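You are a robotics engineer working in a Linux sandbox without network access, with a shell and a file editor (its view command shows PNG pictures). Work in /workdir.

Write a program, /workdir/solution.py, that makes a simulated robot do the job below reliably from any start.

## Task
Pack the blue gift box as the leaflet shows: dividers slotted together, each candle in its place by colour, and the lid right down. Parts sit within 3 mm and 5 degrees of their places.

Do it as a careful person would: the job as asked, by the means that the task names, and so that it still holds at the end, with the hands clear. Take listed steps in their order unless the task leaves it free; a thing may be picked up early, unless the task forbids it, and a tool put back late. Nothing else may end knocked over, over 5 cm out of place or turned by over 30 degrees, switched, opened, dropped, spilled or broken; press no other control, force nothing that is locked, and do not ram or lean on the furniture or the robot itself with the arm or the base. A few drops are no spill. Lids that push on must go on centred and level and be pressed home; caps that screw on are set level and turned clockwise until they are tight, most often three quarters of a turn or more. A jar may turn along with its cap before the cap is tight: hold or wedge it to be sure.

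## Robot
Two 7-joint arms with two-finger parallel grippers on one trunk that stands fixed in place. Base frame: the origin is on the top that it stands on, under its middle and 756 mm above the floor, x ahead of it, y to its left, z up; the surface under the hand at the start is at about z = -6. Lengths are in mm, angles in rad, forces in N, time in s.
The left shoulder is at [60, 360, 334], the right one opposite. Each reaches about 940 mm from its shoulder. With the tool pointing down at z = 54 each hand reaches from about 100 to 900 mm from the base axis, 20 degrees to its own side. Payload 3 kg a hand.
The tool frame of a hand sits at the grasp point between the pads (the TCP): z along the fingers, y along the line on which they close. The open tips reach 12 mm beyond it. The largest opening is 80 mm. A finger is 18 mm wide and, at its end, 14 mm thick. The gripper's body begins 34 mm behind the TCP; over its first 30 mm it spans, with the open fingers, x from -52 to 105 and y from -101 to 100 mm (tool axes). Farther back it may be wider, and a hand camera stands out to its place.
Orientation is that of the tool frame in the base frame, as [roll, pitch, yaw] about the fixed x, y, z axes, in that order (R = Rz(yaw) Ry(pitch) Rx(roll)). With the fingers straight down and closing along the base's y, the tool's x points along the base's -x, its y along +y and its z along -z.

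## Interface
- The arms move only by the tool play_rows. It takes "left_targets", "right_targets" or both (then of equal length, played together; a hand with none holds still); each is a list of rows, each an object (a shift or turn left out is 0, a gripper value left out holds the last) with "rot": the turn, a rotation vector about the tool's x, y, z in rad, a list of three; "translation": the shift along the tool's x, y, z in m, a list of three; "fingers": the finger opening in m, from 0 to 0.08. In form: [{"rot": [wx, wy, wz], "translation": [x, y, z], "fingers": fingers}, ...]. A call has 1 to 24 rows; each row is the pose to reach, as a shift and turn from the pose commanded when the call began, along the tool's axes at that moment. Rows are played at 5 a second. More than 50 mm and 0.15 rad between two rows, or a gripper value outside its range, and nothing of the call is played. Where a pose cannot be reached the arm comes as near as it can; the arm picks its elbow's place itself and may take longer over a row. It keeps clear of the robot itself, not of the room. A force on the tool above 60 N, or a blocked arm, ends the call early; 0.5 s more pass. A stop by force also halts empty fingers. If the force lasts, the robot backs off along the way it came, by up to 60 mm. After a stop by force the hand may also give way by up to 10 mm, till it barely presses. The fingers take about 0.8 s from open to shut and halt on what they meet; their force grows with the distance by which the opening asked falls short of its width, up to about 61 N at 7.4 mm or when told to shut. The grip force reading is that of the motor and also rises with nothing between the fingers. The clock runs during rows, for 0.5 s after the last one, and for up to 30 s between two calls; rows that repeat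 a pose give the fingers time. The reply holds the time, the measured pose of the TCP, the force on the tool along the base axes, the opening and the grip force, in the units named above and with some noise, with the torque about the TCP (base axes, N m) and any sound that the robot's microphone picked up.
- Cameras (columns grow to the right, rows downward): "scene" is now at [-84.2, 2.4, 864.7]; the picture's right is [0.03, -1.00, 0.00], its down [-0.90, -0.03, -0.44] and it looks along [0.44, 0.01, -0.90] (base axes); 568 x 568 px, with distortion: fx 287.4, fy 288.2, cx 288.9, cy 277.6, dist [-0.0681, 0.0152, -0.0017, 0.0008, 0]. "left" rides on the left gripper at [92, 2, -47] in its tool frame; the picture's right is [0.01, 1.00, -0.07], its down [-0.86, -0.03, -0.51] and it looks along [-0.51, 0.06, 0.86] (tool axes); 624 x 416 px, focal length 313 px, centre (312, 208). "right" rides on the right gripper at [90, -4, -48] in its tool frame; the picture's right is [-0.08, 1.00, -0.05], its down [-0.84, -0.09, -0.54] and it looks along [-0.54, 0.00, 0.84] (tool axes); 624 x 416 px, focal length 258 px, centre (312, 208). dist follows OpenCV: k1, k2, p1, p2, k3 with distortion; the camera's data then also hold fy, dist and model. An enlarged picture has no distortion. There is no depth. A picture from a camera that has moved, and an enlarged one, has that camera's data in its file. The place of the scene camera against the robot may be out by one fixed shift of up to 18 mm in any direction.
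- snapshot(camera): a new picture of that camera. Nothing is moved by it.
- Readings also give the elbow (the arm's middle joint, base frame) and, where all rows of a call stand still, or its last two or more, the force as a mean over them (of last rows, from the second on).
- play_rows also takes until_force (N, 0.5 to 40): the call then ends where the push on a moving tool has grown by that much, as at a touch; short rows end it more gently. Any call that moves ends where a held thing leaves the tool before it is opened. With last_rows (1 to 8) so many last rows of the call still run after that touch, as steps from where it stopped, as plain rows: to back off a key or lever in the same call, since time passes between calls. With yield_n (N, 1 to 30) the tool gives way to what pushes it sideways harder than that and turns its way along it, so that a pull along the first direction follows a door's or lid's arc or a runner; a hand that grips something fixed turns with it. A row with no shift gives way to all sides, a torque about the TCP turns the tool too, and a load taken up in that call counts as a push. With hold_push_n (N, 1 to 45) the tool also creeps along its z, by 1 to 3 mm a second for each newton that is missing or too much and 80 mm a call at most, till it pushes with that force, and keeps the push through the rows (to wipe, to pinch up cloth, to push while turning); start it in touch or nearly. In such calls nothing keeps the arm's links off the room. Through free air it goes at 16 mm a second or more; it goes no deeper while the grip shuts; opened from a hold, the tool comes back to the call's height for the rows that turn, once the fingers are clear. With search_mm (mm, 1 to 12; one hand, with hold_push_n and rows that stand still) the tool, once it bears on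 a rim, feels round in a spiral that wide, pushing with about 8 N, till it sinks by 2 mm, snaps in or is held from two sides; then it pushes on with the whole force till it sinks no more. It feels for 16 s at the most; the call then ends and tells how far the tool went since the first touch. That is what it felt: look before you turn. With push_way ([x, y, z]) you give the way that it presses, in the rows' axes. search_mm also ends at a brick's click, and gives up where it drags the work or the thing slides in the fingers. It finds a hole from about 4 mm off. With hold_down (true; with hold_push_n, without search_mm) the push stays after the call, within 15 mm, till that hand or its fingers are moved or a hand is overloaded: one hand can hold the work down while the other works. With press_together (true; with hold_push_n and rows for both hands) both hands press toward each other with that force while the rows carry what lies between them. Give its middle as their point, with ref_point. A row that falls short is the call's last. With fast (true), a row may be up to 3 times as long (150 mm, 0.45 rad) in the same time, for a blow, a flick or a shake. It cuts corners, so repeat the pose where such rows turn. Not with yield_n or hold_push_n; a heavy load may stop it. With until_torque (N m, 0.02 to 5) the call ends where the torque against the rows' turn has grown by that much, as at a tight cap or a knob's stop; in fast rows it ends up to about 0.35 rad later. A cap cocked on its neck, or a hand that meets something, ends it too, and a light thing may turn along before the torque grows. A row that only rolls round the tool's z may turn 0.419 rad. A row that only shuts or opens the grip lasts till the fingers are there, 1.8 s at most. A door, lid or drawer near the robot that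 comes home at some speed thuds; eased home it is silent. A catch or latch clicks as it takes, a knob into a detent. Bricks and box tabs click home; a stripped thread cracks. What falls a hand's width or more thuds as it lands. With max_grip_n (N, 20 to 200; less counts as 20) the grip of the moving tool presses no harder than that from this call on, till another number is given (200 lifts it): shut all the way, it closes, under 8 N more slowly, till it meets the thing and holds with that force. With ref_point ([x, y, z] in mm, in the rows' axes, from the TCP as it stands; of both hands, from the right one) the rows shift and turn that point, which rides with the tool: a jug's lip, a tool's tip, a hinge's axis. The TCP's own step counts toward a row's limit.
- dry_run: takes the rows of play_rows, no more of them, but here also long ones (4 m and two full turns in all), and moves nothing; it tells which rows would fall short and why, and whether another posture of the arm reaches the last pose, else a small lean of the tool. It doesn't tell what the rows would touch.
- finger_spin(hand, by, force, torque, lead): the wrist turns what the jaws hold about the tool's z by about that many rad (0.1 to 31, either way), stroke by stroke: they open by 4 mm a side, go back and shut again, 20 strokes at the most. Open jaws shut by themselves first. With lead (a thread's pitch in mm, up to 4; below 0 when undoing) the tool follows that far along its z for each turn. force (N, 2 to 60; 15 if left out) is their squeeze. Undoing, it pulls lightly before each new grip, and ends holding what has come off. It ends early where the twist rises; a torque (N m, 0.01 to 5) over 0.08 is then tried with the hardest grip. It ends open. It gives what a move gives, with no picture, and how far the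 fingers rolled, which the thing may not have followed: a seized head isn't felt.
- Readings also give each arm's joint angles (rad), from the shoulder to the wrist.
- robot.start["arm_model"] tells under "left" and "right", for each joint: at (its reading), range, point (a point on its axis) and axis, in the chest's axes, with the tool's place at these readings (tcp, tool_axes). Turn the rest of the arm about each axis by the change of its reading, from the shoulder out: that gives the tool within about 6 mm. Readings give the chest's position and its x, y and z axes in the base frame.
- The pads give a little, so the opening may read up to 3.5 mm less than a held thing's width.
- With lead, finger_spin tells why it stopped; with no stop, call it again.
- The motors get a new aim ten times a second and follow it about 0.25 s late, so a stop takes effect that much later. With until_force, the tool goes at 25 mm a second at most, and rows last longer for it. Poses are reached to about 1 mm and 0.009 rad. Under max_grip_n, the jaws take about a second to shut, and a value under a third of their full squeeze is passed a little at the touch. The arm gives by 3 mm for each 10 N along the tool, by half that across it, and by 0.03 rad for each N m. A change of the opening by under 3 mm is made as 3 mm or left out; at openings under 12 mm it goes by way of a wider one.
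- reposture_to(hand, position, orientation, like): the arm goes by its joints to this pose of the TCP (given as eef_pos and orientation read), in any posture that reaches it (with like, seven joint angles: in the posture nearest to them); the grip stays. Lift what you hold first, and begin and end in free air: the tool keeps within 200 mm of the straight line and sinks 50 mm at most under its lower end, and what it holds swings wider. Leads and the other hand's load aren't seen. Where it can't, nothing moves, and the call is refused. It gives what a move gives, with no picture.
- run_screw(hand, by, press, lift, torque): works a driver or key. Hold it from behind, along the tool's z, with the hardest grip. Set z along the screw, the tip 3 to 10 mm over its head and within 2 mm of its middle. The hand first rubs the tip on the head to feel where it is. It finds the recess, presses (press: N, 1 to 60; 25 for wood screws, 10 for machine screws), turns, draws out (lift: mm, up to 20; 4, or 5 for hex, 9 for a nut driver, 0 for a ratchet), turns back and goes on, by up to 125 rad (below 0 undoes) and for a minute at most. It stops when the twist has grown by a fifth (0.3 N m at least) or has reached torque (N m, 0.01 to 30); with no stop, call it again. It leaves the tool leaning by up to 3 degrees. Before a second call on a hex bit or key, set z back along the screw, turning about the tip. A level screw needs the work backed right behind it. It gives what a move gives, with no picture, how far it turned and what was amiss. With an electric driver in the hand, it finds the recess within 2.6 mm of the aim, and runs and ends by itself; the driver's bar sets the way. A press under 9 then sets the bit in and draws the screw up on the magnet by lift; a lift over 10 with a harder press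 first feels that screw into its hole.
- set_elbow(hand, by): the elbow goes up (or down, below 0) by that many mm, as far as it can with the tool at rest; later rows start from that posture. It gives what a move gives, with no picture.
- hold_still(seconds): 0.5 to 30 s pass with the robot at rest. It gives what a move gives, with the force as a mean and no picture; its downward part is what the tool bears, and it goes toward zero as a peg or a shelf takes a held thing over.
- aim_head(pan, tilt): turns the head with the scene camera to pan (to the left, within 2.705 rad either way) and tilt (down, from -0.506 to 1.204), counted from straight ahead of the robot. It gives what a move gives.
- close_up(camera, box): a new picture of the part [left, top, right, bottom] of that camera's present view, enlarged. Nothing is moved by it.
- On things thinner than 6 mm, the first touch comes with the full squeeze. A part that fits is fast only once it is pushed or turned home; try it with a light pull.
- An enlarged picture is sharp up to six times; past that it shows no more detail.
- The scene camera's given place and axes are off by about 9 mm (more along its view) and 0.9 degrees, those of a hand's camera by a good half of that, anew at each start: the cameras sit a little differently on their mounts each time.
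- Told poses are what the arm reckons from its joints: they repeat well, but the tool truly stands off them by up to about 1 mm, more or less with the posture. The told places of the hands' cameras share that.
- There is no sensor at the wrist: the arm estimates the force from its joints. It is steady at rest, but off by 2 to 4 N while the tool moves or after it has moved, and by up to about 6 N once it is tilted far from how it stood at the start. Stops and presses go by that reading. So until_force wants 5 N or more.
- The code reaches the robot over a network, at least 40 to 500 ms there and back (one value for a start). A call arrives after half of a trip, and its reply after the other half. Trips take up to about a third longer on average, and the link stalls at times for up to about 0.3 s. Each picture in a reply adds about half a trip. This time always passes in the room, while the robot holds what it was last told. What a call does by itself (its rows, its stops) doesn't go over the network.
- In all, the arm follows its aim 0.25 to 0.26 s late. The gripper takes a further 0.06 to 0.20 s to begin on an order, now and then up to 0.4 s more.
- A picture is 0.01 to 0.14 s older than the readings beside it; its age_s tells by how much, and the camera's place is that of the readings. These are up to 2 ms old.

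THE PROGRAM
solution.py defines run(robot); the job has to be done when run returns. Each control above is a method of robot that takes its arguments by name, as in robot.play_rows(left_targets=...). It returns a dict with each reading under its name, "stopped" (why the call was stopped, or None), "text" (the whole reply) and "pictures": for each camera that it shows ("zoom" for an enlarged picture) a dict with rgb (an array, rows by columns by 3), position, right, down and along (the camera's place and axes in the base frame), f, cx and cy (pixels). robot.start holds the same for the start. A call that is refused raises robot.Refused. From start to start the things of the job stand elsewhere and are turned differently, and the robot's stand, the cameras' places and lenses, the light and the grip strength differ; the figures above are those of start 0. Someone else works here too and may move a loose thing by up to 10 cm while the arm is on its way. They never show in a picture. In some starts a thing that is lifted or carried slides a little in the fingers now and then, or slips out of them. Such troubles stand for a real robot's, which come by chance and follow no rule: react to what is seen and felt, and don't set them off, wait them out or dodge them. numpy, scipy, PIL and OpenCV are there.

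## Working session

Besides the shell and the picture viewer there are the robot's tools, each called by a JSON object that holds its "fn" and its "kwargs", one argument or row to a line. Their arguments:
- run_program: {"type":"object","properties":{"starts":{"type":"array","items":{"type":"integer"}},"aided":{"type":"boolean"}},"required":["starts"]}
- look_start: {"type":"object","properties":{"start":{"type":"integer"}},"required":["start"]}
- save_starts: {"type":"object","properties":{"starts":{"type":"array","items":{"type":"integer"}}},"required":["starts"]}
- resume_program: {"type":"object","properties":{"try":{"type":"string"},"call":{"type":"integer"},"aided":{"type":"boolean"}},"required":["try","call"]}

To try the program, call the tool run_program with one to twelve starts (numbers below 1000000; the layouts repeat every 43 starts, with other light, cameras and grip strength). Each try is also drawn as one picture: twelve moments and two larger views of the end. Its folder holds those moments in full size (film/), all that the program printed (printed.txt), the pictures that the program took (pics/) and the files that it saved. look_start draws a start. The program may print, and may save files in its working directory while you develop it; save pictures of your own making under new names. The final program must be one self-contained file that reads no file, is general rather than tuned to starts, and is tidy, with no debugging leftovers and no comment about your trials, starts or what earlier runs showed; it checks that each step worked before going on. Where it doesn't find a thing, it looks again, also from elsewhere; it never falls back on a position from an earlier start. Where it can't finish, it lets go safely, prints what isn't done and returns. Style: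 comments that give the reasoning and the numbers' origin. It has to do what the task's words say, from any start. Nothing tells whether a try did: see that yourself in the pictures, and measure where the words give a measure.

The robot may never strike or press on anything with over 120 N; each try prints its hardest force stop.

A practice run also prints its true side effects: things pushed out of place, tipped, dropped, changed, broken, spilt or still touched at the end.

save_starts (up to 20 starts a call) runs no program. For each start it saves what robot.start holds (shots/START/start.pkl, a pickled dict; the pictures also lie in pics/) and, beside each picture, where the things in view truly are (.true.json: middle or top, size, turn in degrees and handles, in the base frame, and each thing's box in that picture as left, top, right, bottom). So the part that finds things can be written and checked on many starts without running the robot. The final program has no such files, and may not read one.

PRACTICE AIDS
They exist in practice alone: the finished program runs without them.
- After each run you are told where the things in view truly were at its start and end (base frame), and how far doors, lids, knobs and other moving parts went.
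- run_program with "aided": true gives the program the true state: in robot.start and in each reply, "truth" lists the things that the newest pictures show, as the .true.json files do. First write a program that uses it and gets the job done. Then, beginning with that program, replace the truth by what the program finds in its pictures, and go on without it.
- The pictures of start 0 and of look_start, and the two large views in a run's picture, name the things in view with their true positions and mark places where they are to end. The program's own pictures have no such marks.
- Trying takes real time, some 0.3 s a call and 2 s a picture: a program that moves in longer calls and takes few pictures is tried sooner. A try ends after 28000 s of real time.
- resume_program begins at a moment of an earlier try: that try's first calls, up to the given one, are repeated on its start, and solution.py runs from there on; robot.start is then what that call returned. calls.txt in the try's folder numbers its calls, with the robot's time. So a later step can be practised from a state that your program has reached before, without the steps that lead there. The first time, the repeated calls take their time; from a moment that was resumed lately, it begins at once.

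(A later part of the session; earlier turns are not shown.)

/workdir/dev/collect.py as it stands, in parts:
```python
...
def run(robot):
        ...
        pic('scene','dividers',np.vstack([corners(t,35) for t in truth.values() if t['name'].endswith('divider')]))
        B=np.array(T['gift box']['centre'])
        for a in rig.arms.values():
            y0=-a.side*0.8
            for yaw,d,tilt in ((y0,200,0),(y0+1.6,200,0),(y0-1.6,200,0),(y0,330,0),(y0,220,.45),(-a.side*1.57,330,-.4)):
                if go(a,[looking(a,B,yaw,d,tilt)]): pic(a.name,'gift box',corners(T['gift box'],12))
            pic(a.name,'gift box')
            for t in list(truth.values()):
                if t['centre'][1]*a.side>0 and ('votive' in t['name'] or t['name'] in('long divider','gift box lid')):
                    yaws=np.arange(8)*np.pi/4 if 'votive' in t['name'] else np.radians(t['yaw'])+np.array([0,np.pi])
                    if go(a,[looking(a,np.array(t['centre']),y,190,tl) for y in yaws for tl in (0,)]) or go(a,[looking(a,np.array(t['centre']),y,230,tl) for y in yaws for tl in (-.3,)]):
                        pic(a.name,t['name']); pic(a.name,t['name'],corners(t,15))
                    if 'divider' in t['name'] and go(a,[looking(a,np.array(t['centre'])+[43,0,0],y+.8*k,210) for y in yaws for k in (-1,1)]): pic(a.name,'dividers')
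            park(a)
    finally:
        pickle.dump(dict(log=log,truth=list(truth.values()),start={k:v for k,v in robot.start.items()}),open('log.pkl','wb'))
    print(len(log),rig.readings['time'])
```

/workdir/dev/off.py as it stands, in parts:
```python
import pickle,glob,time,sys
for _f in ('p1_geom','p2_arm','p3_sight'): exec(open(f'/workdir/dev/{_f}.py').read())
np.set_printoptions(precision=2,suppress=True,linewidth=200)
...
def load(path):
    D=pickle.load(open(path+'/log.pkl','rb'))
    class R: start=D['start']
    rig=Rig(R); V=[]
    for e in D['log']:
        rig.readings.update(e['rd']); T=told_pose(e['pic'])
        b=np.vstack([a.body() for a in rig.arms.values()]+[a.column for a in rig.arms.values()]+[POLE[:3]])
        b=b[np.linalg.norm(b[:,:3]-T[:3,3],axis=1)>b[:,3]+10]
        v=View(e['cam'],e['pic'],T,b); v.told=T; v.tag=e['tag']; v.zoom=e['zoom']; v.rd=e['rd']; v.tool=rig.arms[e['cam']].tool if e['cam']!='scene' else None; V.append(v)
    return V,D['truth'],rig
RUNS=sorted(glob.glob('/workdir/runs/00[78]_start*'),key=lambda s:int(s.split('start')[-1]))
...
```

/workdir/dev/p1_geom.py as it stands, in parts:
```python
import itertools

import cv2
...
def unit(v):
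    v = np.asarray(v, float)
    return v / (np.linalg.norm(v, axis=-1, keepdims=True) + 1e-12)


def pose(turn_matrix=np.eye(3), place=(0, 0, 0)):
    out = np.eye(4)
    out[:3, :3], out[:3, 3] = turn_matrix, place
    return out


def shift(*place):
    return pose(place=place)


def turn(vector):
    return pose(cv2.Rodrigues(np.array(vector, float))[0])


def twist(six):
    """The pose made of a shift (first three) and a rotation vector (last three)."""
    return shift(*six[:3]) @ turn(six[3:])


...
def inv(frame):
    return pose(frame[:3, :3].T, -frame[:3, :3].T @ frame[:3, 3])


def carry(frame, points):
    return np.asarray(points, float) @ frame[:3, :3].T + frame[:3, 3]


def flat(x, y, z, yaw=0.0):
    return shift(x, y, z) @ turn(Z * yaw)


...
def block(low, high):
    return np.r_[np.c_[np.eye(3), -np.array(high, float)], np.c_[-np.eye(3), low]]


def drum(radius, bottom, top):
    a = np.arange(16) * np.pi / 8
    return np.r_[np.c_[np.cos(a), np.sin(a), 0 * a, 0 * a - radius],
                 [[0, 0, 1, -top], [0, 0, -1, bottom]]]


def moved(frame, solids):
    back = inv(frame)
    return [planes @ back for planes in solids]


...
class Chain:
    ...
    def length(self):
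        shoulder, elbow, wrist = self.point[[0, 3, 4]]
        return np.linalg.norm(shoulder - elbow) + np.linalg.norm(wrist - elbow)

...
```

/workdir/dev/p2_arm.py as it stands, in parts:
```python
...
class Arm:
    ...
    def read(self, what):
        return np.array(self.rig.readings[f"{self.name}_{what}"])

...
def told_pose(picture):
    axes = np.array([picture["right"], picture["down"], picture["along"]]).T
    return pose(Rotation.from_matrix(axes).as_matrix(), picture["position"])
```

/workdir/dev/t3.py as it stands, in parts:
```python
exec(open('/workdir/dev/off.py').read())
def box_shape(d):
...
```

```bash
cd /workdir && mkdir -p dev/old && cp dev/p*.py dev/old/ && cat > dev/p3_sight.py <<'E'


# ------------------------------------------------------------------- sight
# Pictures are used as logarithms of their colours: a step across an edge is then the same
# under any exposure and colour cast. A tone says which way that step must go, seen from the
# edge's inner side.

LIGHT = np.array([1, 1, 1]) / 3
BLUE = np.array([-0.5, -0.5, 1])
PURPLE = np.array([0.5, -1, 0.5])
RED = np.array([1.0, -1, 0])
YELLOW = -BLUE
ANY = np.zeros(3)
FAINTEST = 0.045  # the weakest step that counts as an edge: about three times the grain

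# The materials' RED and BLUE tones, and how far light and shade may shift each of the two.
COLOURS = {"purple": (0.24, 0.22, 0.15, 0.18), "yellow": (0.16, -0.95, 0.18, 0.38),
           "cream": (0.05, -0.17, 0.13, 0.24), "blue": (-0.11, 0.26, 0.15, 0.17),
           "brown": (0.26, -0.50, 0.17, 0.32), "white": (0.02, 0.0, 0.13, 0.2)}


def likeness(log, colour):
    red, blue, red_range, blue_range = COLOURS[colour]
    return 1 / (1 + (((log @ RED - red) / red_range) ** 2 + ((log @ BLUE - blue) / blue_range) ** 2) ** 2)


def strength(rise, tone):
    """The size of a step in colour, counted the tone's way; with no tone, any way."""
    return np.where(tone.any(-1), (rise * tone).sum(-1),
                    0.7 * np.hypot(rise @ LIGHT, 1.5 * np.hypot(rise @ BLUE, rise @ RED)))


def cuts(solids, points, ways, begin=0.0):
    """Whether the lines from points along ways pass through a solid (pared by 0.15 mm, so that
    a thing does not hide its own edges)."""
    hit = np.zeros(len(points), bool)
    for planes in solids:
        height, rate = points @ planes[:, :3].T + planes[:, 3] + 0.15, ways @ planes[:, :3].T + 1e-12
        at = -height / rate
        hit |= np.where(rate < 0, at, begin).max(1, initial=begin) < np.where(rate > 0, at, 1).min(1, initial=1)
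    return hit


def screened(balls, points, eye):
    """Whether spheres stand between points and an eye."""
    ways, to_ball = eye - points, balls[:, :3] - points[:, None]
    along = np.clip((to_ball * ways[:, None]).sum(-1) / (ways ** 2).sum(-1)[:, None], 0, 1)
    return (np.linalg.norm(to_ball - along[..., None] * ways[:, None], axis=-1) < balls[:, 3] + 1).any(1)


def sample(image, pixels):
    return cv2.remap(image, np.clip(pixels, -1e4, 1e4).astype(np.float32), None, cv2.INTER_LINEAR,
                     borderMode=cv2.BORDER_REPLICATE)


class View:
    """A picture without distortion, its camera's pose, and the robot's spheres at that time."""

    def __init__(self, picture, correction, robot_spheres):
        self.told = told_pose(picture)
        self.frame = self.told @ correction
        apart = np.linalg.norm(robot_spheres[:, :3] - self.eye, axis=1) - robot_spheres[:, 3]
        self.robot_spheres = robot_spheres[apart > 10]  # all but the camera's own housing
        self.f, self.centre = picture["f"], np.array([picture["cx"], picture["cy"]]) - 0.5
        self.size = np.array(np.shape(picture["rgb"])[1::-1])
        # The offset keeps the grain of dark places from passing for edges.
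        self.log = np.log(cv2.GaussianBlur(np.asarray(picture["rgb"], np.float32), (0, 0), 0.7) + 25)

    @property
    def eye(self):
        return self.frame[:3, 3]

    def project(self, points):
        local = carry(inv(self.frame), points)
        return self.centre + self.f * local[..., :2] / np.maximum(local[..., 2:], 1)

    def grain(self, point):
        """The mm that a pixel spans at a point."""
        return np.linalg.norm(point - self.eye) / self.f

    def holds(self, pixels):
        return ((pixels > 3) & (pixels < self.size - 4)).all(-1)

    def shows(self, points, solids=()):
        return (self.holds(self.project(points)) & ~screened(self.robot_spheres, points, self.eye)
                & ~cuts(solids, points, self.eye - points))

    def colours(self, points):
        pixels = self.project(points)
        return sample(self.log, pixels.reshape(len(pixels), -1, 2)).reshape(np.shape(points))


def edge(a, b, inward, tone, outline=False, spacing=3.0):
    """Points on a straight edge, as rows: place, way along, way to the inner side, tone, and
    whether it counts only where it is the thing's outline."""
    a, b = np.array(a, float), np.array(b, float)
    count = max(1, int(np.linalg.norm(b - a) / spacing))
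    places = a + np.outer((np.arange(count) + 0.5) / count, b - a)
    return np.c_[places, np.tile(np.r_[unit(b - a), unit(inward), tone, outline], (count, 1))]


def mirrored(*edges):
    """Edges of one quarter, mirrored into all four."""
    rows = np.vstack(edges)
    return np.vstack([rows * np.r_[[x, y, 1] * 3, [1] * 4] for x in (1, -1) for y in (1, -1)])


def loop(x, y, z, inward, upward, tone, outline=False, spacing=3.0):
    """A level rectangle of edges with the half sides x and y."""
    return mirrored(edge([0, y, z], [x, y, z], [0, -inward, upward], tone, outline, spacing),
                    edge([x, 0, z], [x, y, z], [-inward, 0, upward], tone, outline, spacing))


def carry_edges(frame, rows):
    return np.c_[carry(frame, rows[:, :3]), rows[:, 3:6] @ frame[:3, :3].T, rows[:, 6:9] @ frame[:3, :3].T, rows[:, 9:]]


def facing_edges(thing, eye):
    """A thing's edges that it doesn't hide itself: their places in its own frame, and their rows
    in the base frame, with the inner side taken square to the line of sight."""
    local = thing.shape.edges(carry(np.linalg.inv(thing.scaled), eye))
    rows, own = carry_edges(thing.scaled, local), thing.solids
    points, ways = rows[:, :3], eye - rows[:, :3]
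    across = np.cross(rows[:, 3:6], unit(ways))
    keep = ~cuts(own, points, ways) & (np.linalg.norm(across, axis=1) > 0.2)
    rows[:, 6:9] = unit(across) * np.where((across * rows[:, 6:9]).sum(1, keepdims=True) < 0, -1, 1)
    keep &= ~((rows[:, 12] > 0) & cuts(own, points - 0.6 * rows[:, 6:9], ways, begin=-1.0))
    return local[keep, :3], rows[keep]


def trace(view, thing, hiders, reach):
    """Seeks a thing's visible edges within `reach` mm of where its pose puts them. Returns
    the edge points (thing's frame), the pixels found, their normals, and which were found."""
    local, rows = facing_edges(thing, view.eye)
    keep = view.shows(rows[:, :3], hiders)
    if keep.sum() < 3:
        return np.zeros((0, 3)), np.zeros((0, 2)), np.zeros((0, 2)), np.zeros(0, bool)
    points, along, across, tone = np.split(rows[keep, :12], 4, axis=1)
    pixels = view.project(points)
    tangent = unit(view.project(points + along) - pixels)
    normal = tangent[:, ::-1] * [1, -1]
    per_mm = ((view.project(points + across) - pixels) * normal).sum(1, keepdims=True)
    normal, per_mm = normal * np.sign(per_mm), abs(per_mm)
    ticks = np.arange(-20, 21)
    stride = np.maximum(0.6, reach * per_mm / 16)
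    line = pixels[:, None] + (stride * ticks)[..., None] * normal[:, None]
    profile = np.mean([sample(view.log, line + (k * per_mm * tangent)[:, None])
                       for k in (-1, -0.5, 0, 0.5, 1)], axis=0)
    step = strength(4 * ndimage.gaussian_filter1d(profile, 1.0, axis=1, order=1), tone[:, None])
    off = abs(stride * ticks / per_mm) / reach
    peak = (step >= np.roll(step, 1, 1)) & (step > np.roll(step, -1, 1)) & (off <= 1) & (step > FAINTEST)
    # Of several steps the nearer one wins, unless it is much the weaker.
    best = np.where(peak, np.sqrt(np.clip(step, 0, 0.4)) * (1 - 0.6 * off), -1).argmax(1).clip(1, 39)
    # A logarithm draws an edge toward its dark side, so its middle is taken on the plain values.
    plain = np.maximum(step, 0) * np.exp(profile @ LIGHT)
    weight = (plain * np.exp(-0.5 * ((ticks - ticks[best, None]) / 2.0) ** 2)) ** 2 + 1e-12
    found = (weight @ ticks / weight.sum(1))[:, None] * stride
    return local[keep], pixels + found * normal, normal / per_mm, peak.any(1)


def misses(view, thing, traced):
    """How far each edge point lies from the edge that was found for it, in mm."""
    points, pixels, normals, _ = traced
    return ((view.project(carry(thing.scaled, points)) - pixels) * normals).sum(1)


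def support(views, thing, hiders=()):
    """The share of a thing's visible edge points that have an edge under them; nought where
    its colour is wrong, and None where less than a third of it is in sight."""
    hits, shades, seen = [], [], 0
    for view in views:
        near = max(0.7, 1.2 * view.grain(thing.middle))
        traced = trace(view, thing, hiders, 2 * near)
        hits += list(traced[3] & (abs(misses(view, thing, traced)) < near))
        seen += len(traced[0]) / len(facing_edges(thing, view.eye)[0])
        for colour, spots in thing.shape.patches.items():
            spots = carry(thing.scaled, spots)
            shades += list(likeness(view.colours(spots), colour)[view.shows(spots, hiders)])
    if seen < 1 / 3:
        return None
    return 0.0 if shades and np.mean(shades) < 0.3 else float(np.mean(hits))


def solve(pairs, traces, setter, spread, x, reach):
    """One robust least-squares step from x toward laying things' edges on the traced ones."""
    def errors(values):
        setter(values)
        return np.concatenate([misses(*pair, traced)[traced[3]] for pair, traced in zip(pairs, traces)])

    miss, move = errors(x), np.zeros(len(x))
    slopes = np.array([errors(x + 1e-3 * nudge) - miss for nudge in np.diag(spread)]).T / 1e-3
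    for tolerance in reach * np.geomspace(0.6, 0.15, 6):
        # Neighbouring points err alike, so each counts as a tenth of a measurement.
        weight = 0.1 / tolerance ** 2 / (1 + ((miss + slopes @ move) / tolerance) ** 2) ** 1.5
        move = -np.linalg.solve((slopes.T * weight) @ slopes + np.eye(len(x)), (slopes.T * weight) @ miss + x / spread)
    setter(x + move * spread)
    return x + move * spread


def adjust(pairs, setter, spread, reach, hiders=lambda thing: (), x=None):
    """Fits things to views. `setter(x)` moves things or cameras by the numbers x, which are
    expected within `spread` of zero. Edges are sought within `reach` mm, then ever nearer."""
    x = np.zeros(len(spread)) if x is None else x
    finest = max(1.0, 2 * min(view.grain(thing.middle) for view, thing in pairs))
    reach = max(reach, finest)
    for reach in np.geomspace(reach, finest, 2 + int(2.5 * np.log(reach / finest))):
        setter(x)
        traces = [trace(view, thing, hiders(thing), reach) for view, thing in pairs]
        x = solve(pairs, traces, setter, np.array(spread, float), x, reach)
    return x


def fit(views, thing, hiders, reach, lean=1e-4):
    """Fits one thing, which may lean by about `lean` rad, and returns its support."""
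    begin, middle = thing.frame, thing.middle

    def setter(x):
        thing.frame = about(middle, twist(x)) @ begin

    adjust([(view, thing) for view in views], setter, [2 * reach] * 3 + [lean, lean, 0.3], reach, lambda _: hiders)
    return support(views, thing, hiders)


class Chart:
    """A view redrawn from above, at any level. A thing's level edges look the same there
    wherever it stands, so one stencil can be slid over the whole zone (lowest and highest x, y)."""

    def __init__(self, view, zone, cell, border):
        self.view, self.cell, self.pad = view, cell, int(border / cell) + 2
        axes = [np.arange(low - self.pad * cell, high + self.pad * cell, cell) for low, high in np.transpose(zone)]
        self.grid = np.stack(np.meshgrid(*axes, 0, indexing="ij"), -1)[:, :, 0]
        self.middle = self.grid.mean((0, 1))
        self.soft = cv2.GaussianBlur(view.log, (0, 0), 0.4 * cell / view.grain(self.middle))
        self.level, self.edge_map, self.colour_map = map(functools.cache, (self.level, self.edge_map, self.colour_map))

    def level(self, z):
        pixels = self.view.project(self.grid + Z * z)
        image = sample(self.soft, pixels)
        slopes = [cv2.Sobel(image, -1, *order) / 4 for order in ((0, 1), (1, 0))]
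        return image, slopes, self.view.holds(pixels)

    def edge_map(self, z, tone, sector):
        _, (dx, dy), inside = self.level(z)
        c, s = float(np.cos(sector * np.pi / 8)), float(np.sin(sector * np.pi / 8))
        tones = np.float32([tone] if any(tone) else [0.7 * LIGHT, BLUE, RED])
        across, along = (cv2.transform(rise, tones) for rise in (c * dx + s * dy, c * dy - s * dx))
        if not any(tone):
            across, along = (np.sqrt(np.einsum("ijk,ijk->ij", rise, rise)) for rise in (across, along))
        return cv2.dilate(np.clip((across - 1.5 * abs(along)) / 0.1, 0, 1) * inside, np.ones((2, 2)))

    def colour_map(self, z, colour):
        image, _, inside = self.level(z)
        return np.float32(likeness(image, colour) * inside)

    def window(self, image, offset):
        i, j = self.pad + np.round(offset[:2] / self.cell).astype(int)
        return image[i:len(image) + i - 2 * self.pad, j:image.shape[1] + j - 2 * self.pad]

    def guesses(self, shape, rest, span):
        """(score, pose) of the places where a shape that rests so may be, at any of `span` rad."""
        best = yaws = 0
        for yaw in np.arange(0, span + 1e-3, min(0.27, 2 * self.cell / shape.radius)):
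            thing = Thing(shape, flat(*self.middle, yaw) @ rest)
            rows = facing_edges(thing, self.view.eye)[1]
            rows = rows[(abs(rows[:, 5]) < 0.3) & (rows[:, 2] > thing.middle[2] - 12)]
            edges = []
            for row in rows[::1 + len(rows) // 60]:
                normal = np.cross(Z, row[3:6]) * np.sign(np.cross(Z, row[3:6]) @ row[6:9])
                sector = round(np.arctan2(normal[1], normal[0]) * 8 / np.pi) % (16 if row[9:12].any() else 8)
                edges.append(self.window(self.edge_map(5 * round(row[2] / 5), tuple(row[9:12]), sector), row[:3] - self.middle))
            shades = [self.window(self.colour_map(10 * round(spot[2] / 10), colour), spot - self.middle)
                      for colour, spots in shape.patches.items() for spot in carry(thing.scaled, spots)] or [1]
            score = sum(edges) / len(edges) * np.sqrt(sum(shades) / len(shades))
            best, yaws = np.maximum(best, score), np.where(score > best, yaw, yaws)
        smooth = cv2.GaussianBlur(best, (0, 0), 0.6)
        tops = np.argwhere((smooth == cv2.dilate(smooth, np.ones((9, 9)))) & (best > 0.2))
        places = self.window(self.grid, np.zeros(2))
        return [(best[i, j], flat(*places[i, j], yaws[i, j]) @ rest) for i, j in tops]
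E
cat > dev/p4_parts.py <<'E'


# ------------------------------------------------------------------- parts
# The sizes are those of a set whose box is 148.5 mm long, measured from pictures. A set may be
# some percent larger or smaller; its scale is measured on the box. Each part's frame has its
# origin under its middle, x along its length and z up.

BOARD = 10.8                           # thickness of the two boards on the bench
FLOOR, LEDGE, RIM = 2.3, 20.8, 34.1    # heights in the box; the lid comes down on the ledge
PITCH = 46.8                           # from one cell of the box to the next
CARD = 30.9                            # height of a divider, which is 2 mm thick
WAX_RADIUS, WAX = 19.4, 49.8           # a candle's radius and its height without the wick
LID_TOP = 43.4


class Shape:
    """What a kind of part looks like. `rests` lists (pose, span): how it may lie on the bench,
    and through what angle it has to be turned to meet all cases."""

    def __init__(self, name, count, solids, bounds, edges, patches, rests):
        self.name, self.count, self.solids, self.patches, self.rests = name, count, solids, patches, rests
        self.rows = np.vstack(edges)
        self.low, self.high = np.array(bounds, float)
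        self.hull = block(*bounds)
        self.corners = np.array(list(itertools.product(*zip(*bounds))), float)
        self.radius = np.linalg.norm(self.high - self.low) / 2

    def edges(self, eye):
        return self.rows


class Thing:
    """A shape at a pose. Once it is packed, `seat` is its pose in the box."""
    set_scale = 1.0

    def __init__(self, shape, frame):
        self.shape, self.frame, self.seat = shape, frame, None

    @property
    def scale(self):
        return 1.0 if self.shape is LEAFLET else self.set_scale

    @property
    def scaled(self):
        return self.frame * ([self.scale] * 3 + [1])

    @property
    def middle(self):
        return self.corners.mean(0)

    @property
    def corners(self):
        return carry(self.scaled, self.shape.corners)

    @property
    def solids(self):
        return moved(self.frame, [planes * [1, 1, 1, self.scale] for planes in self.shape.solids])

    @property
    def hull(self):
        return self.shape.hull * [1, 1, 1, self.scale] @ inv(self.frame)


def make_box():
    """A blue tray with a cream liner that stands out of it as a lip, bevelled at its top."""
    x, y, lip_x, lip_y, bevel, top_x, top_y, in_x, in_y = 74.25, 50.87, 71.4, 48.05, 32.3, 71.0, 47.6, 69.1, 45.7
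    walls = [block([in_x, -y, 0], [x, y, LEDGE]), block([in_x, -top_y, 0], [top_x + 0.1, top_y, RIM]),
             block([-x, in_y, 0], [x, y, LEDGE]), block([-top_x, in_y, 0], [top_x, top_y + 0.1, RIM])]
    return Shape("box", 1, [block([-x, -y, 0], [x, y, FLOOR])] + walls + moved(turn(Z * np.pi), walls),
                 ([-x, -y, 0], [x, y, RIM]),
                 [loop(x, y, 0, 1, 1, BLUE, True), loop(x, y, LEDGE, 1, -1, BLUE, True),
                  mirrored(edge([x, y, 0], [x, y, LEDGE], [-1, -1, 0], BLUE, True)),
                  loop(lip_x, lip_y, LEDGE, 1, 1, LIGHT), loop(lip_x, lip_y, bevel, 1, 1, LIGHT),
                  loop(top_x, top_y, RIM, 1, 0, LIGHT), loop(in_x, in_y, RIM, -1, 0, LIGHT),
                  loop(in_x, in_y, FLOOR, 1, 0, LIGHT)],
                 {}, [(np.eye(4), np.pi)])


def make_lid():
    """Blue, with a crossed yellow ribbon 16 mm wide and a bow along its length."""
    x, y, top, ribbon = 74.25, 50.8, LID_TOP, 8
    return Shape("lid", 1, [block([-x, -y, 0], [x, y, top]), block([-44, -9, top], [44, 9, top + 20])],
                 ([-x, -y, 0], [x, y, top]),
                 [loop(x, y, 0, 1, 1, BLUE, True), loop(x, y, top, 1, -1, BLUE, True),
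                  mirrored(edge([x, y, 0], [x, y, top], [-1, -1, 0], BLUE, True),
                           edge([46, ribbon, top], [x, ribbon, top], -Y, YELLOW),
                           edge([ribbon, 11, top], [ribbon, y, top], -X, YELLOW),
                           edge([x, ribbon, 0], [x, ribbon, top], -Y, YELLOW),
                           edge([ribbon, y, 0], [ribbon, y, top], -X, YELLOW))],
                 {"blue": list(itertools.product([-45, 45], [-32, 32], [top]))}, [(shift(0, 0, BOARD), np.pi)])


def make_divider(name, count, half, slot):
    """A card with cut corners. The long one has two slots from above, `slot` mm from its middle;
    the short one has one from below. Each slot goes half way."""
    brown = YELLOW / 2 + RED / 2
    low, high = (CARD / 2, CARD - 3) if slot else (3, CARD / 2)
    stretches = {CARD: [(0, slot - 4), (slot + 4, half - 3)] if slot else [(0, half - 3)],
                 0: [(0 if slot else 4, half - 3)]}
    edges = [edge([half, 1, 3], [half, 1, CARD - 3], [-1, -1, 0], brown, True, 2)]
    edges += [edge([a, 1, z], [b, 1, z], [0, -1, -1 if z else 1], brown, True)
              for z, spans in stretches.items() for a, b in spans]
    edges += [edge([slot + side * 1.3, 1, low], [slot + side * 1.3, 1, high], [side, -1, 0], brown, True)
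              for side in ((-1, 1) if slot else (1,))]
    return Shape(name, count, [block([-half, -1, 0], [half, 1, CARD])], ([-half, -1, 0], [half, 1, CARD]),
                 [mirrored(*edges)], {"brown": list(itertools.product([-35, -12, 12, 35], [0], [20]))},
                 [(shift(0, CARD / 2, BOARD / 2) @ turn(X * np.pi / 2), np.pi)])


def make_rack():
    """The block in whose three grooves the dividers stand."""
    return Shape("rack", 1, [block([-82, -58, 0], [82, 58, 11.3])], ([-82, -58, 0], [82, 58, 11.3]),
                 [loop(82, 58, 11.3, 1, 0, LIGHT + RED)],
                 {"brown": list(itertools.product([-65, 65], [-45, -20, 20], [11.3]))}, [(shift(0, 0, BOARD), np.pi)])


class Candle(Shape):
    def __init__(self, colour, tone):
        self.tone = tone
        angles = np.arange(36) * np.pi / 18
        out = np.c_[np.cos(angles), np.sin(angles), 0 * angles]
        rings = [np.c_[out * WAX_RADIUS + Z * z, np.cross(Z, out), -out, np.zeros((36, 4))] for z in (0.8, WAX)]
        lying = shift(-WAX / 2, 0, WAX_RADIUS + BOARD / 3) @ turn(Y * np.pi / 2)
        super().__init__(f"{colour} candle", 2, [drum(WAX_RADIUS - 0.35, 0.8, WAX), drum(1, WAX, WAX + 6)],
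                         ([-WAX_RADIUS, -WAX_RADIUS, 0], [WAX_RADIUS, WAX_RADIUS, WAX]), rings,
                         {colour: [(0, y, z) for y in (-7, 7) for z in (10, 27, 44)]},
                         [(shift(0, 0, BOARD / 2), 0), (lying, np.pi)])
        self.hull = drum(WAX_RADIUS, 0, WAX)

    def edges(self, eye):
        """Its two rims, and the two lines along which the eye's sight grazes its side."""
        bearing, half = np.arctan2(eye[1], eye[0]), np.arccos(WAX_RADIUS / max(np.hypot(*eye[:2]), WAX_RADIUS))
        sides = [WAX_RADIUS * np.array([np.cos(a), np.sin(a), 0]) for a in (bearing - half, bearing + half)]
        return np.vstack([self.rows] + [edge(side + 2 * Z, side + (WAX - 2) * Z, -side, self.tone) for side in sides])


# The leaflet is an A3 sheet on an easel. SHEET takes its own frame (x to the right from its
# middle, y up from its lower edge) into that of the easel, whose base is 193 mm deep.
SHEET = shift(0, -96, 3) @ turn(X * np.arctan2(262, 140))


def make_leaflet():
    easel = np.r_[block([-210, -96, 0], [210, 96, 266]), moved(SHEET, [np.array([[0, 0, 1, 0]])])[0]]
    shape = Shape("leaflet", 1, [easel], ([-210, -96, 0], [210, 96, 266]),
                  [carry_edges(SHEET @ shift(0, 148.5, 0), loop(210, 148.5, 0, 1, 0, LIGHT, spacing=10))],
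                  {"blue": carry(SHEET, [[85, 40, 0], [160, 40, 0], [85, 92, 0], [160, 92, 0], [-70, 55, 0], [-10, 42, 0]]),
                   "white": carry(SHEET, [[100, 282, 0], [180, 282, 0], [-165, 232, 0]])}, [(np.eye(4), 2 * np.pi)])
    shape.hull = easel
    return shape


BOX, LID, RACK, LEAFLET = make_box(), make_lid(), make_rack(), make_leaflet()
LONG, SHORT = make_divider("long divider", 1, 68.35, PITCH / 2), make_divider("short divider", 2, 45.0, 0)
CANDLES = {"purple": Candle("purple", PURPLE), "yellow": Candle("yellow", YELLOW), "cream": Candle("cream", ANY)}
GROOVES = [(LONG, 43.3), (SHORT, 0.0), (SHORT, -43.3)]  # where they stand across the rack, 2.6 mm over its foot
E
python3 - <<'E'
s=open('/workdir/dev/p1_geom.py').read()
s=s.replace("import itertools\n","import functools\nimport itertools\n")
s=s.replace('''def flat(x, y, z''','''def about(point, move):
    """A move whose turn goes about a point instead of the origin."""
    return shift(*point) @ move @ shift(*-point)


def flat(x, y, z''')
open('/workdir/dev/p1_geom.py','w').write(s)
s=open('/workdir/dev/off.py').read()
s=s.replace("'p3_sight')","'p3_sight','p4_parts')").replace("v=View(e['cam'],e['pic'],T,b); v.told=T;","v=View(e['pic'],np.eye(4),b); v.camera=e['cam']; v.rgb=e['pic']['rgb'];")
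open('/workdir/dev/off.py','w').write(s)
E
cat > dev/t6.py <<'E'
exec(open('/workdir/dev/off.py').read())
cal=pickle.load(open('/workdir/dev/cal.pkl','rb'))
NM={'gift box':BOX,'gift box lid':LID,'gift box leaflet':LEAFLET,**{c+' votive':s for c,s in CANDLES.items()},'divider board':RACK}
for r in RUNS[:int(sys.argv[1])]:
    V,truth,rig=load(r); fix,F,s=cal[r]; Thing.set_scale=s
    for v in V:
        v.frame=v.told@fix[v.camera]
        if v.tag not in('tile','park'): continue
        side=np.sign(v.eye[1]) if v.tag=='park' else (1 if v.holds(v.project([300,400,0])) else -1)
        zone=[[90,min(-side*60,side*580)],[640,max(-side*60,side*580)]]
        t0=time.time(); ch=Chart(v,zone,2.5,105); out=[]
        for n,sh in NM.items():
            if sh is LEAFLET: continue
            g=sorted([x for rest,span in sh.rests for x in ch.guesses(sh,shift(0,0,F[2,3])@rest,span)],key=lambda x:-x[0])
            for sc,T in g[:4]:
                t=Thing(sh,T)
                if not v.shows(t.middle[None])[0]: continue
                sup=fit([v],t,[],8) or 0; e=min(np.linalg.norm((t.middle-u['centre'])[:2]) for u in truth if u['name']==n)
                if sup>.45 or e<12: out.append('%s%s %.2f/%.2f e%.0f'%(sh.name[:4],'' if T[2,2]>.5 else '_',sc,sup,e))
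        print(r[-3:],v.camera,'%.1fs'%(time.time()-t0),' | '.join(out))
E
python3 dev/t6.py 5
```

```text
rt0 left 2.1s box 0.65/0.91 e4 | box 0.51/0.54 e34 | purp 0.94/0.82 e3 | purp_ 0.70/0.55 e15 | yell 0.76/0.93 e1 | yell_ 0.64/0.47 e6 | yell 0.53/0.67 e258 | yell_ 0.52/0.59 e428 | crea 0.95/0.99 e2 | crea_ 0.89/0.54 e7 | crea_ 0.87/0.46 e240 | crea_ 0.83/0.57 e364 | rack 0.89/0.93 e39 | rack 0.51/0.57 e46 | rack 0.50/0.49 e56 | rack 0.44/0.65 e67
rt0 right 2.3s box 0.45/0.65 e10 | lid 0.87/0.90 e6 | lid 0.41/0.59 e58 | purp 0.97/0.93 e7 | purp_ 0.84/0.49 e10 | yell_ 0.94/0.66 e10 | yell 0.90/0.78 e3 | yell_ 0.58/0.52 e385 | crea 1.00/0.83 e5 | crea_ 0.87/0.55 e362 | crea_ 0.81/0.54 e366 | rack 0.55/0.57 e637 | rack 0.51/0.65 e518 | rack 0.45/0.45 e637 | rack 0.45/0.59 e642
rt0 scene 2.2s lid 0.92/0.89 e5 | purp 0.97/0.94 e3 | purp_ 0.94/0.58 e11 | yell_ 0.89/0.52 e8 | yell 0.87/0.85 e4 | crea_ 0.84/0.55 e357 | crea_ 0.74/0.50 e402 | rack 0.47/0.62 e515 | rack 0.46/0.53 e625 | rack 0.44/0.67 e609
rt0 scene 2.3s box 0.78/0.86 e1 | box 0.59/0.45 e203 | purp 1.00/1.00 e0 | purp_ 0.92/0.72 e4 | yell_ 0.97/0.53 e8 | yell 0.95/0.84 e6 | crea 1.00/0.84 e6 | crea_ 0.96/0.57 e7 | rack 0.99/1.00 e40 | rack 0.51/0.58 e18 | rack 0.46/0.71 e85
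rt5 left 2.0s purp 0.89/0.93 e1 | purp_ 0.68/0.62 e17 | yell_ 0.88/0.97 e3 | crea_ 0.85/0.99 e5 | crea_ 0.78/0.64 e352 | crea_ 0.71/0.56 e335 | rack 0.93/0.94 e40 | rack 0.42/0.60 e65 | rack 0.32/0.49 e5
rt5 right 2.2s box 0.69/0.75 e2 | lid 0.88/0.93 e3 | lid 0.44/0.60 e63 | purp 0.91/0.98 e6 | purp_ 0.77/0.66 e15 | yell_ 0.86/0.67 e15 | yell 0.80/0.87 e10 | crea_ 0.96/0.87 e4 | crea_ 0.86/0.54 e222 | crea_ 0.79/0.59 e103 | crea_ 0.79/0.54 e243 | rack 0.37/0.48 e652 | rack 0.36/0.58 e535 | rack 0.35/0.60 e334
rt5 scene 2.3s box 0.76/0.93 e2 | lid 0.92/0.89 e6 | yell 0.98/0.92 e5 | yell_ 0.96/0.43 e9 | crea_ 0.97/0.94 e6 | crea_ 0.81/0.61 e360 | crea_ 0.80/0.46 e354 | crea_ 0.75/0.48 e376 | rack 0.34/0.57 e497
rt5 scene 2.2s box 0.64/0.49 e323 | box 0.53/0.46 e346 | purp 1.00/0.98 e4 | purp_ 0.98/0.63 e13 | yell_ 0.98/0.98 e4 | crea_ 0.98/0.96 e3 | crea_ 0.83/0.53 e292 | crea_ 0.83/0.55 e319 | crea_ 0.83/0.53 e301 | rack 1.00/1.00 e41 | rack 0.56/0.61 e20
rt6 left 2.1s box 0.55/0.73 e4 | purp 0.96/0.94 e3 | purp_ 0.96/0.57 e7 | purp_ 0.95/0.84 e3 | purp 0.68/0.48 e28 | yell_ 0.86/0.69 e18 | yell 0.85/0.88 e5 | yell_ 0.72/0.58 e209 | yell 0.69/0.68 e183 | crea_ 0.85/0.58 e270 | crea_ 0.83/0.49 e512 | rack 0.96/0.99 e38 | rack 0.51/0.52 e98 | rack 0.45/0.66 e58 | rack 0.36/0.46 e81
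rt6 right 1.7s lid 0.84/0.92 e3 | lid 0.34/0.54 e79 | yell_ 0.95/0.98 e3 | yell_ 0.88/0.53 e21 | yell_ 0.57/0.51 e212 | crea_ 0.89/0.69 e390 | crea_ 0.86/0.71 e234 | crea_ 0.86/0.64 e376 | crea_ 0.84/0.80 e386 | rack 0.44/0.55 e695 | rack 0.44/0.86 e619 | rack 0.41/0.55 e673 | rack 0.41/0.66 e722
rt6 scene 2.3s lid 0.94/0.86 e6 | yell_ 0.81/0.86 e4 | yell 0.55/0.33 e8 | crea 0.88/0.95 e2 | crea 0.88/0.94 e3 | crea_ 0.82/0.54 e187 | rack 0.49/0.57 e728
rt6 scene 2.3s box 0.71/0.73 e1 | box 0.59/0.49 e337 | purp 0.98/0.90 e1 | purp_ 0.97/0.89 e4 | purp_ 0.96/0.62 e12 | yell_ 0.86/0.66 e6 | yell 0.84/0.83 e3 | crea_ 0.91/0.64 e600 | crea_ 0.82/0.52 e542 | rack 0.83/0.99 e38 | rack 0.45/0.55 e17
rt7 left 1.8s box 0.55/0.78 e10 | purp 1.00/1.00 e4 | purp_ 0.89/0.69 e16 | yell 0.92/0.97 e14 | yell_ 0.88/0.65 e24 | yell_ 0.86/0.62 e5 | yell 0.57/0.61 e112 | crea 0.96/0.94 e1 | crea_ 0.85/0.56 e191 | crea_ 0.84/0.66 e290 | rack 0.97/0.98 e40 | rack 0.52/0.59 e62 | rack 0.48/0.64 e66 | rack 0.44/0.57 e4
rt7 right 2.3s box 0.57/0.61 e9 | lid 0.92/0.87 e5 | purp_ 0.83/0.76 e8 | purp 0.82/0.66 e2 | yell 0.79/0.85 e10 | yell_ 0.75/0.41 e3 | yell_ 0.73/0.72 e15 | crea_ 0.89/0.60 e185 | crea_ 0.81/0.46 e211 | crea_ 0.80/0.47 e206 | rack 0.41/0.55 e636
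rt7 scene 2.3s box 0.77/0.99 e1 | lid 0.89/0.90 e3 | lid 0.44/0.46 e62 | purp 1.00/0.96 e2 | purp_ 0.76/0.40 e4 | yell 0.91/0.98 e2 | yell_ 0.90/0.48 e12 | yell_ 0.41/0.50 e199 | crea 0.95/0.99 e1 | crea_ 0.82/0.51 e2 | rack 0.46/0.57 e504 | rack 0.45/0.47 e531 | rack 0.38/0.48 e505
rt7 scene 1.8s box 0.55/0.48 e297 | purp 0.99/1.00 e3 | purp_ 0.94/0.59 e17 | yell_ 0.99/0.55 e14 | yell 0.96/0.95 e5 | crea 0.99/0.85 e1 | crea_ 0.95/0.60 e14 | rack 0.99/1.00 e39 | rack 0.52/0.59 e17
rt8 left 2.0s box 0.68/0.72 e2 | purp 0.99/0.90 e1 | purp 0.99/0.90 e1 | purp_ 0.57/0.41 e6 | purp_ 0.51/0.35 e8 | yell_ 0.85/0.73 e25 | yell_ 0.82/0.60 e10 | yell 0.77/0.85 e4 | yell 0.71/0.54 e460 | crea_ 0.99/0.98 e2 | crea_ 0.85/0.57 e363 | rack 0.95/0.96 e37 | rack 0.41/0.61 e56
rt8 right 2.0s crea_ 0.91/0.63 e470 | crea_ 0.90/0.59 e467 | rack 0.25/0.52 e476
rt8 scene 2.4s lid 0.92/0.92 e5 | purp 0.31/0.60 e1028 | yell 0.96/0.91 e2 | yell 0.93/0.92 e2 | yell_ 0.86/0.47 e10 | yell_ 0.85/0.40 e3 | crea 0.99/0.96 e0 | crea_ 0.85/0.71 e544 | crea_ 0.85/0.72 e529 | crea_ 0.84/0.64 e389 | rack 0.58/0.53 e685 | rack 0.46/0.46 e681 | rack 0.45/0.46 e654 | rack 0.43/0.51 e676
rt8 scene 2.0s box 0.87/0.90 e2 | box 0.49/0.46 e32 | purp 0.96/0.91 e1 | purp_ 0.96/0.84 e14 | purp 0.96/0.86 e2 | purp_ 0.86/0.46 e15 | yell 0.93/0.86 e2 | yell_ 0.86/0.51 e9 | yell_ 0.71/0.56 e377 | crea_ 1.00/0.96 e4 | crea_ 0.84/0.49 e237 | crea_ 0.84/0.57 e289 | crea_ 0.84/0.56 e278
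```

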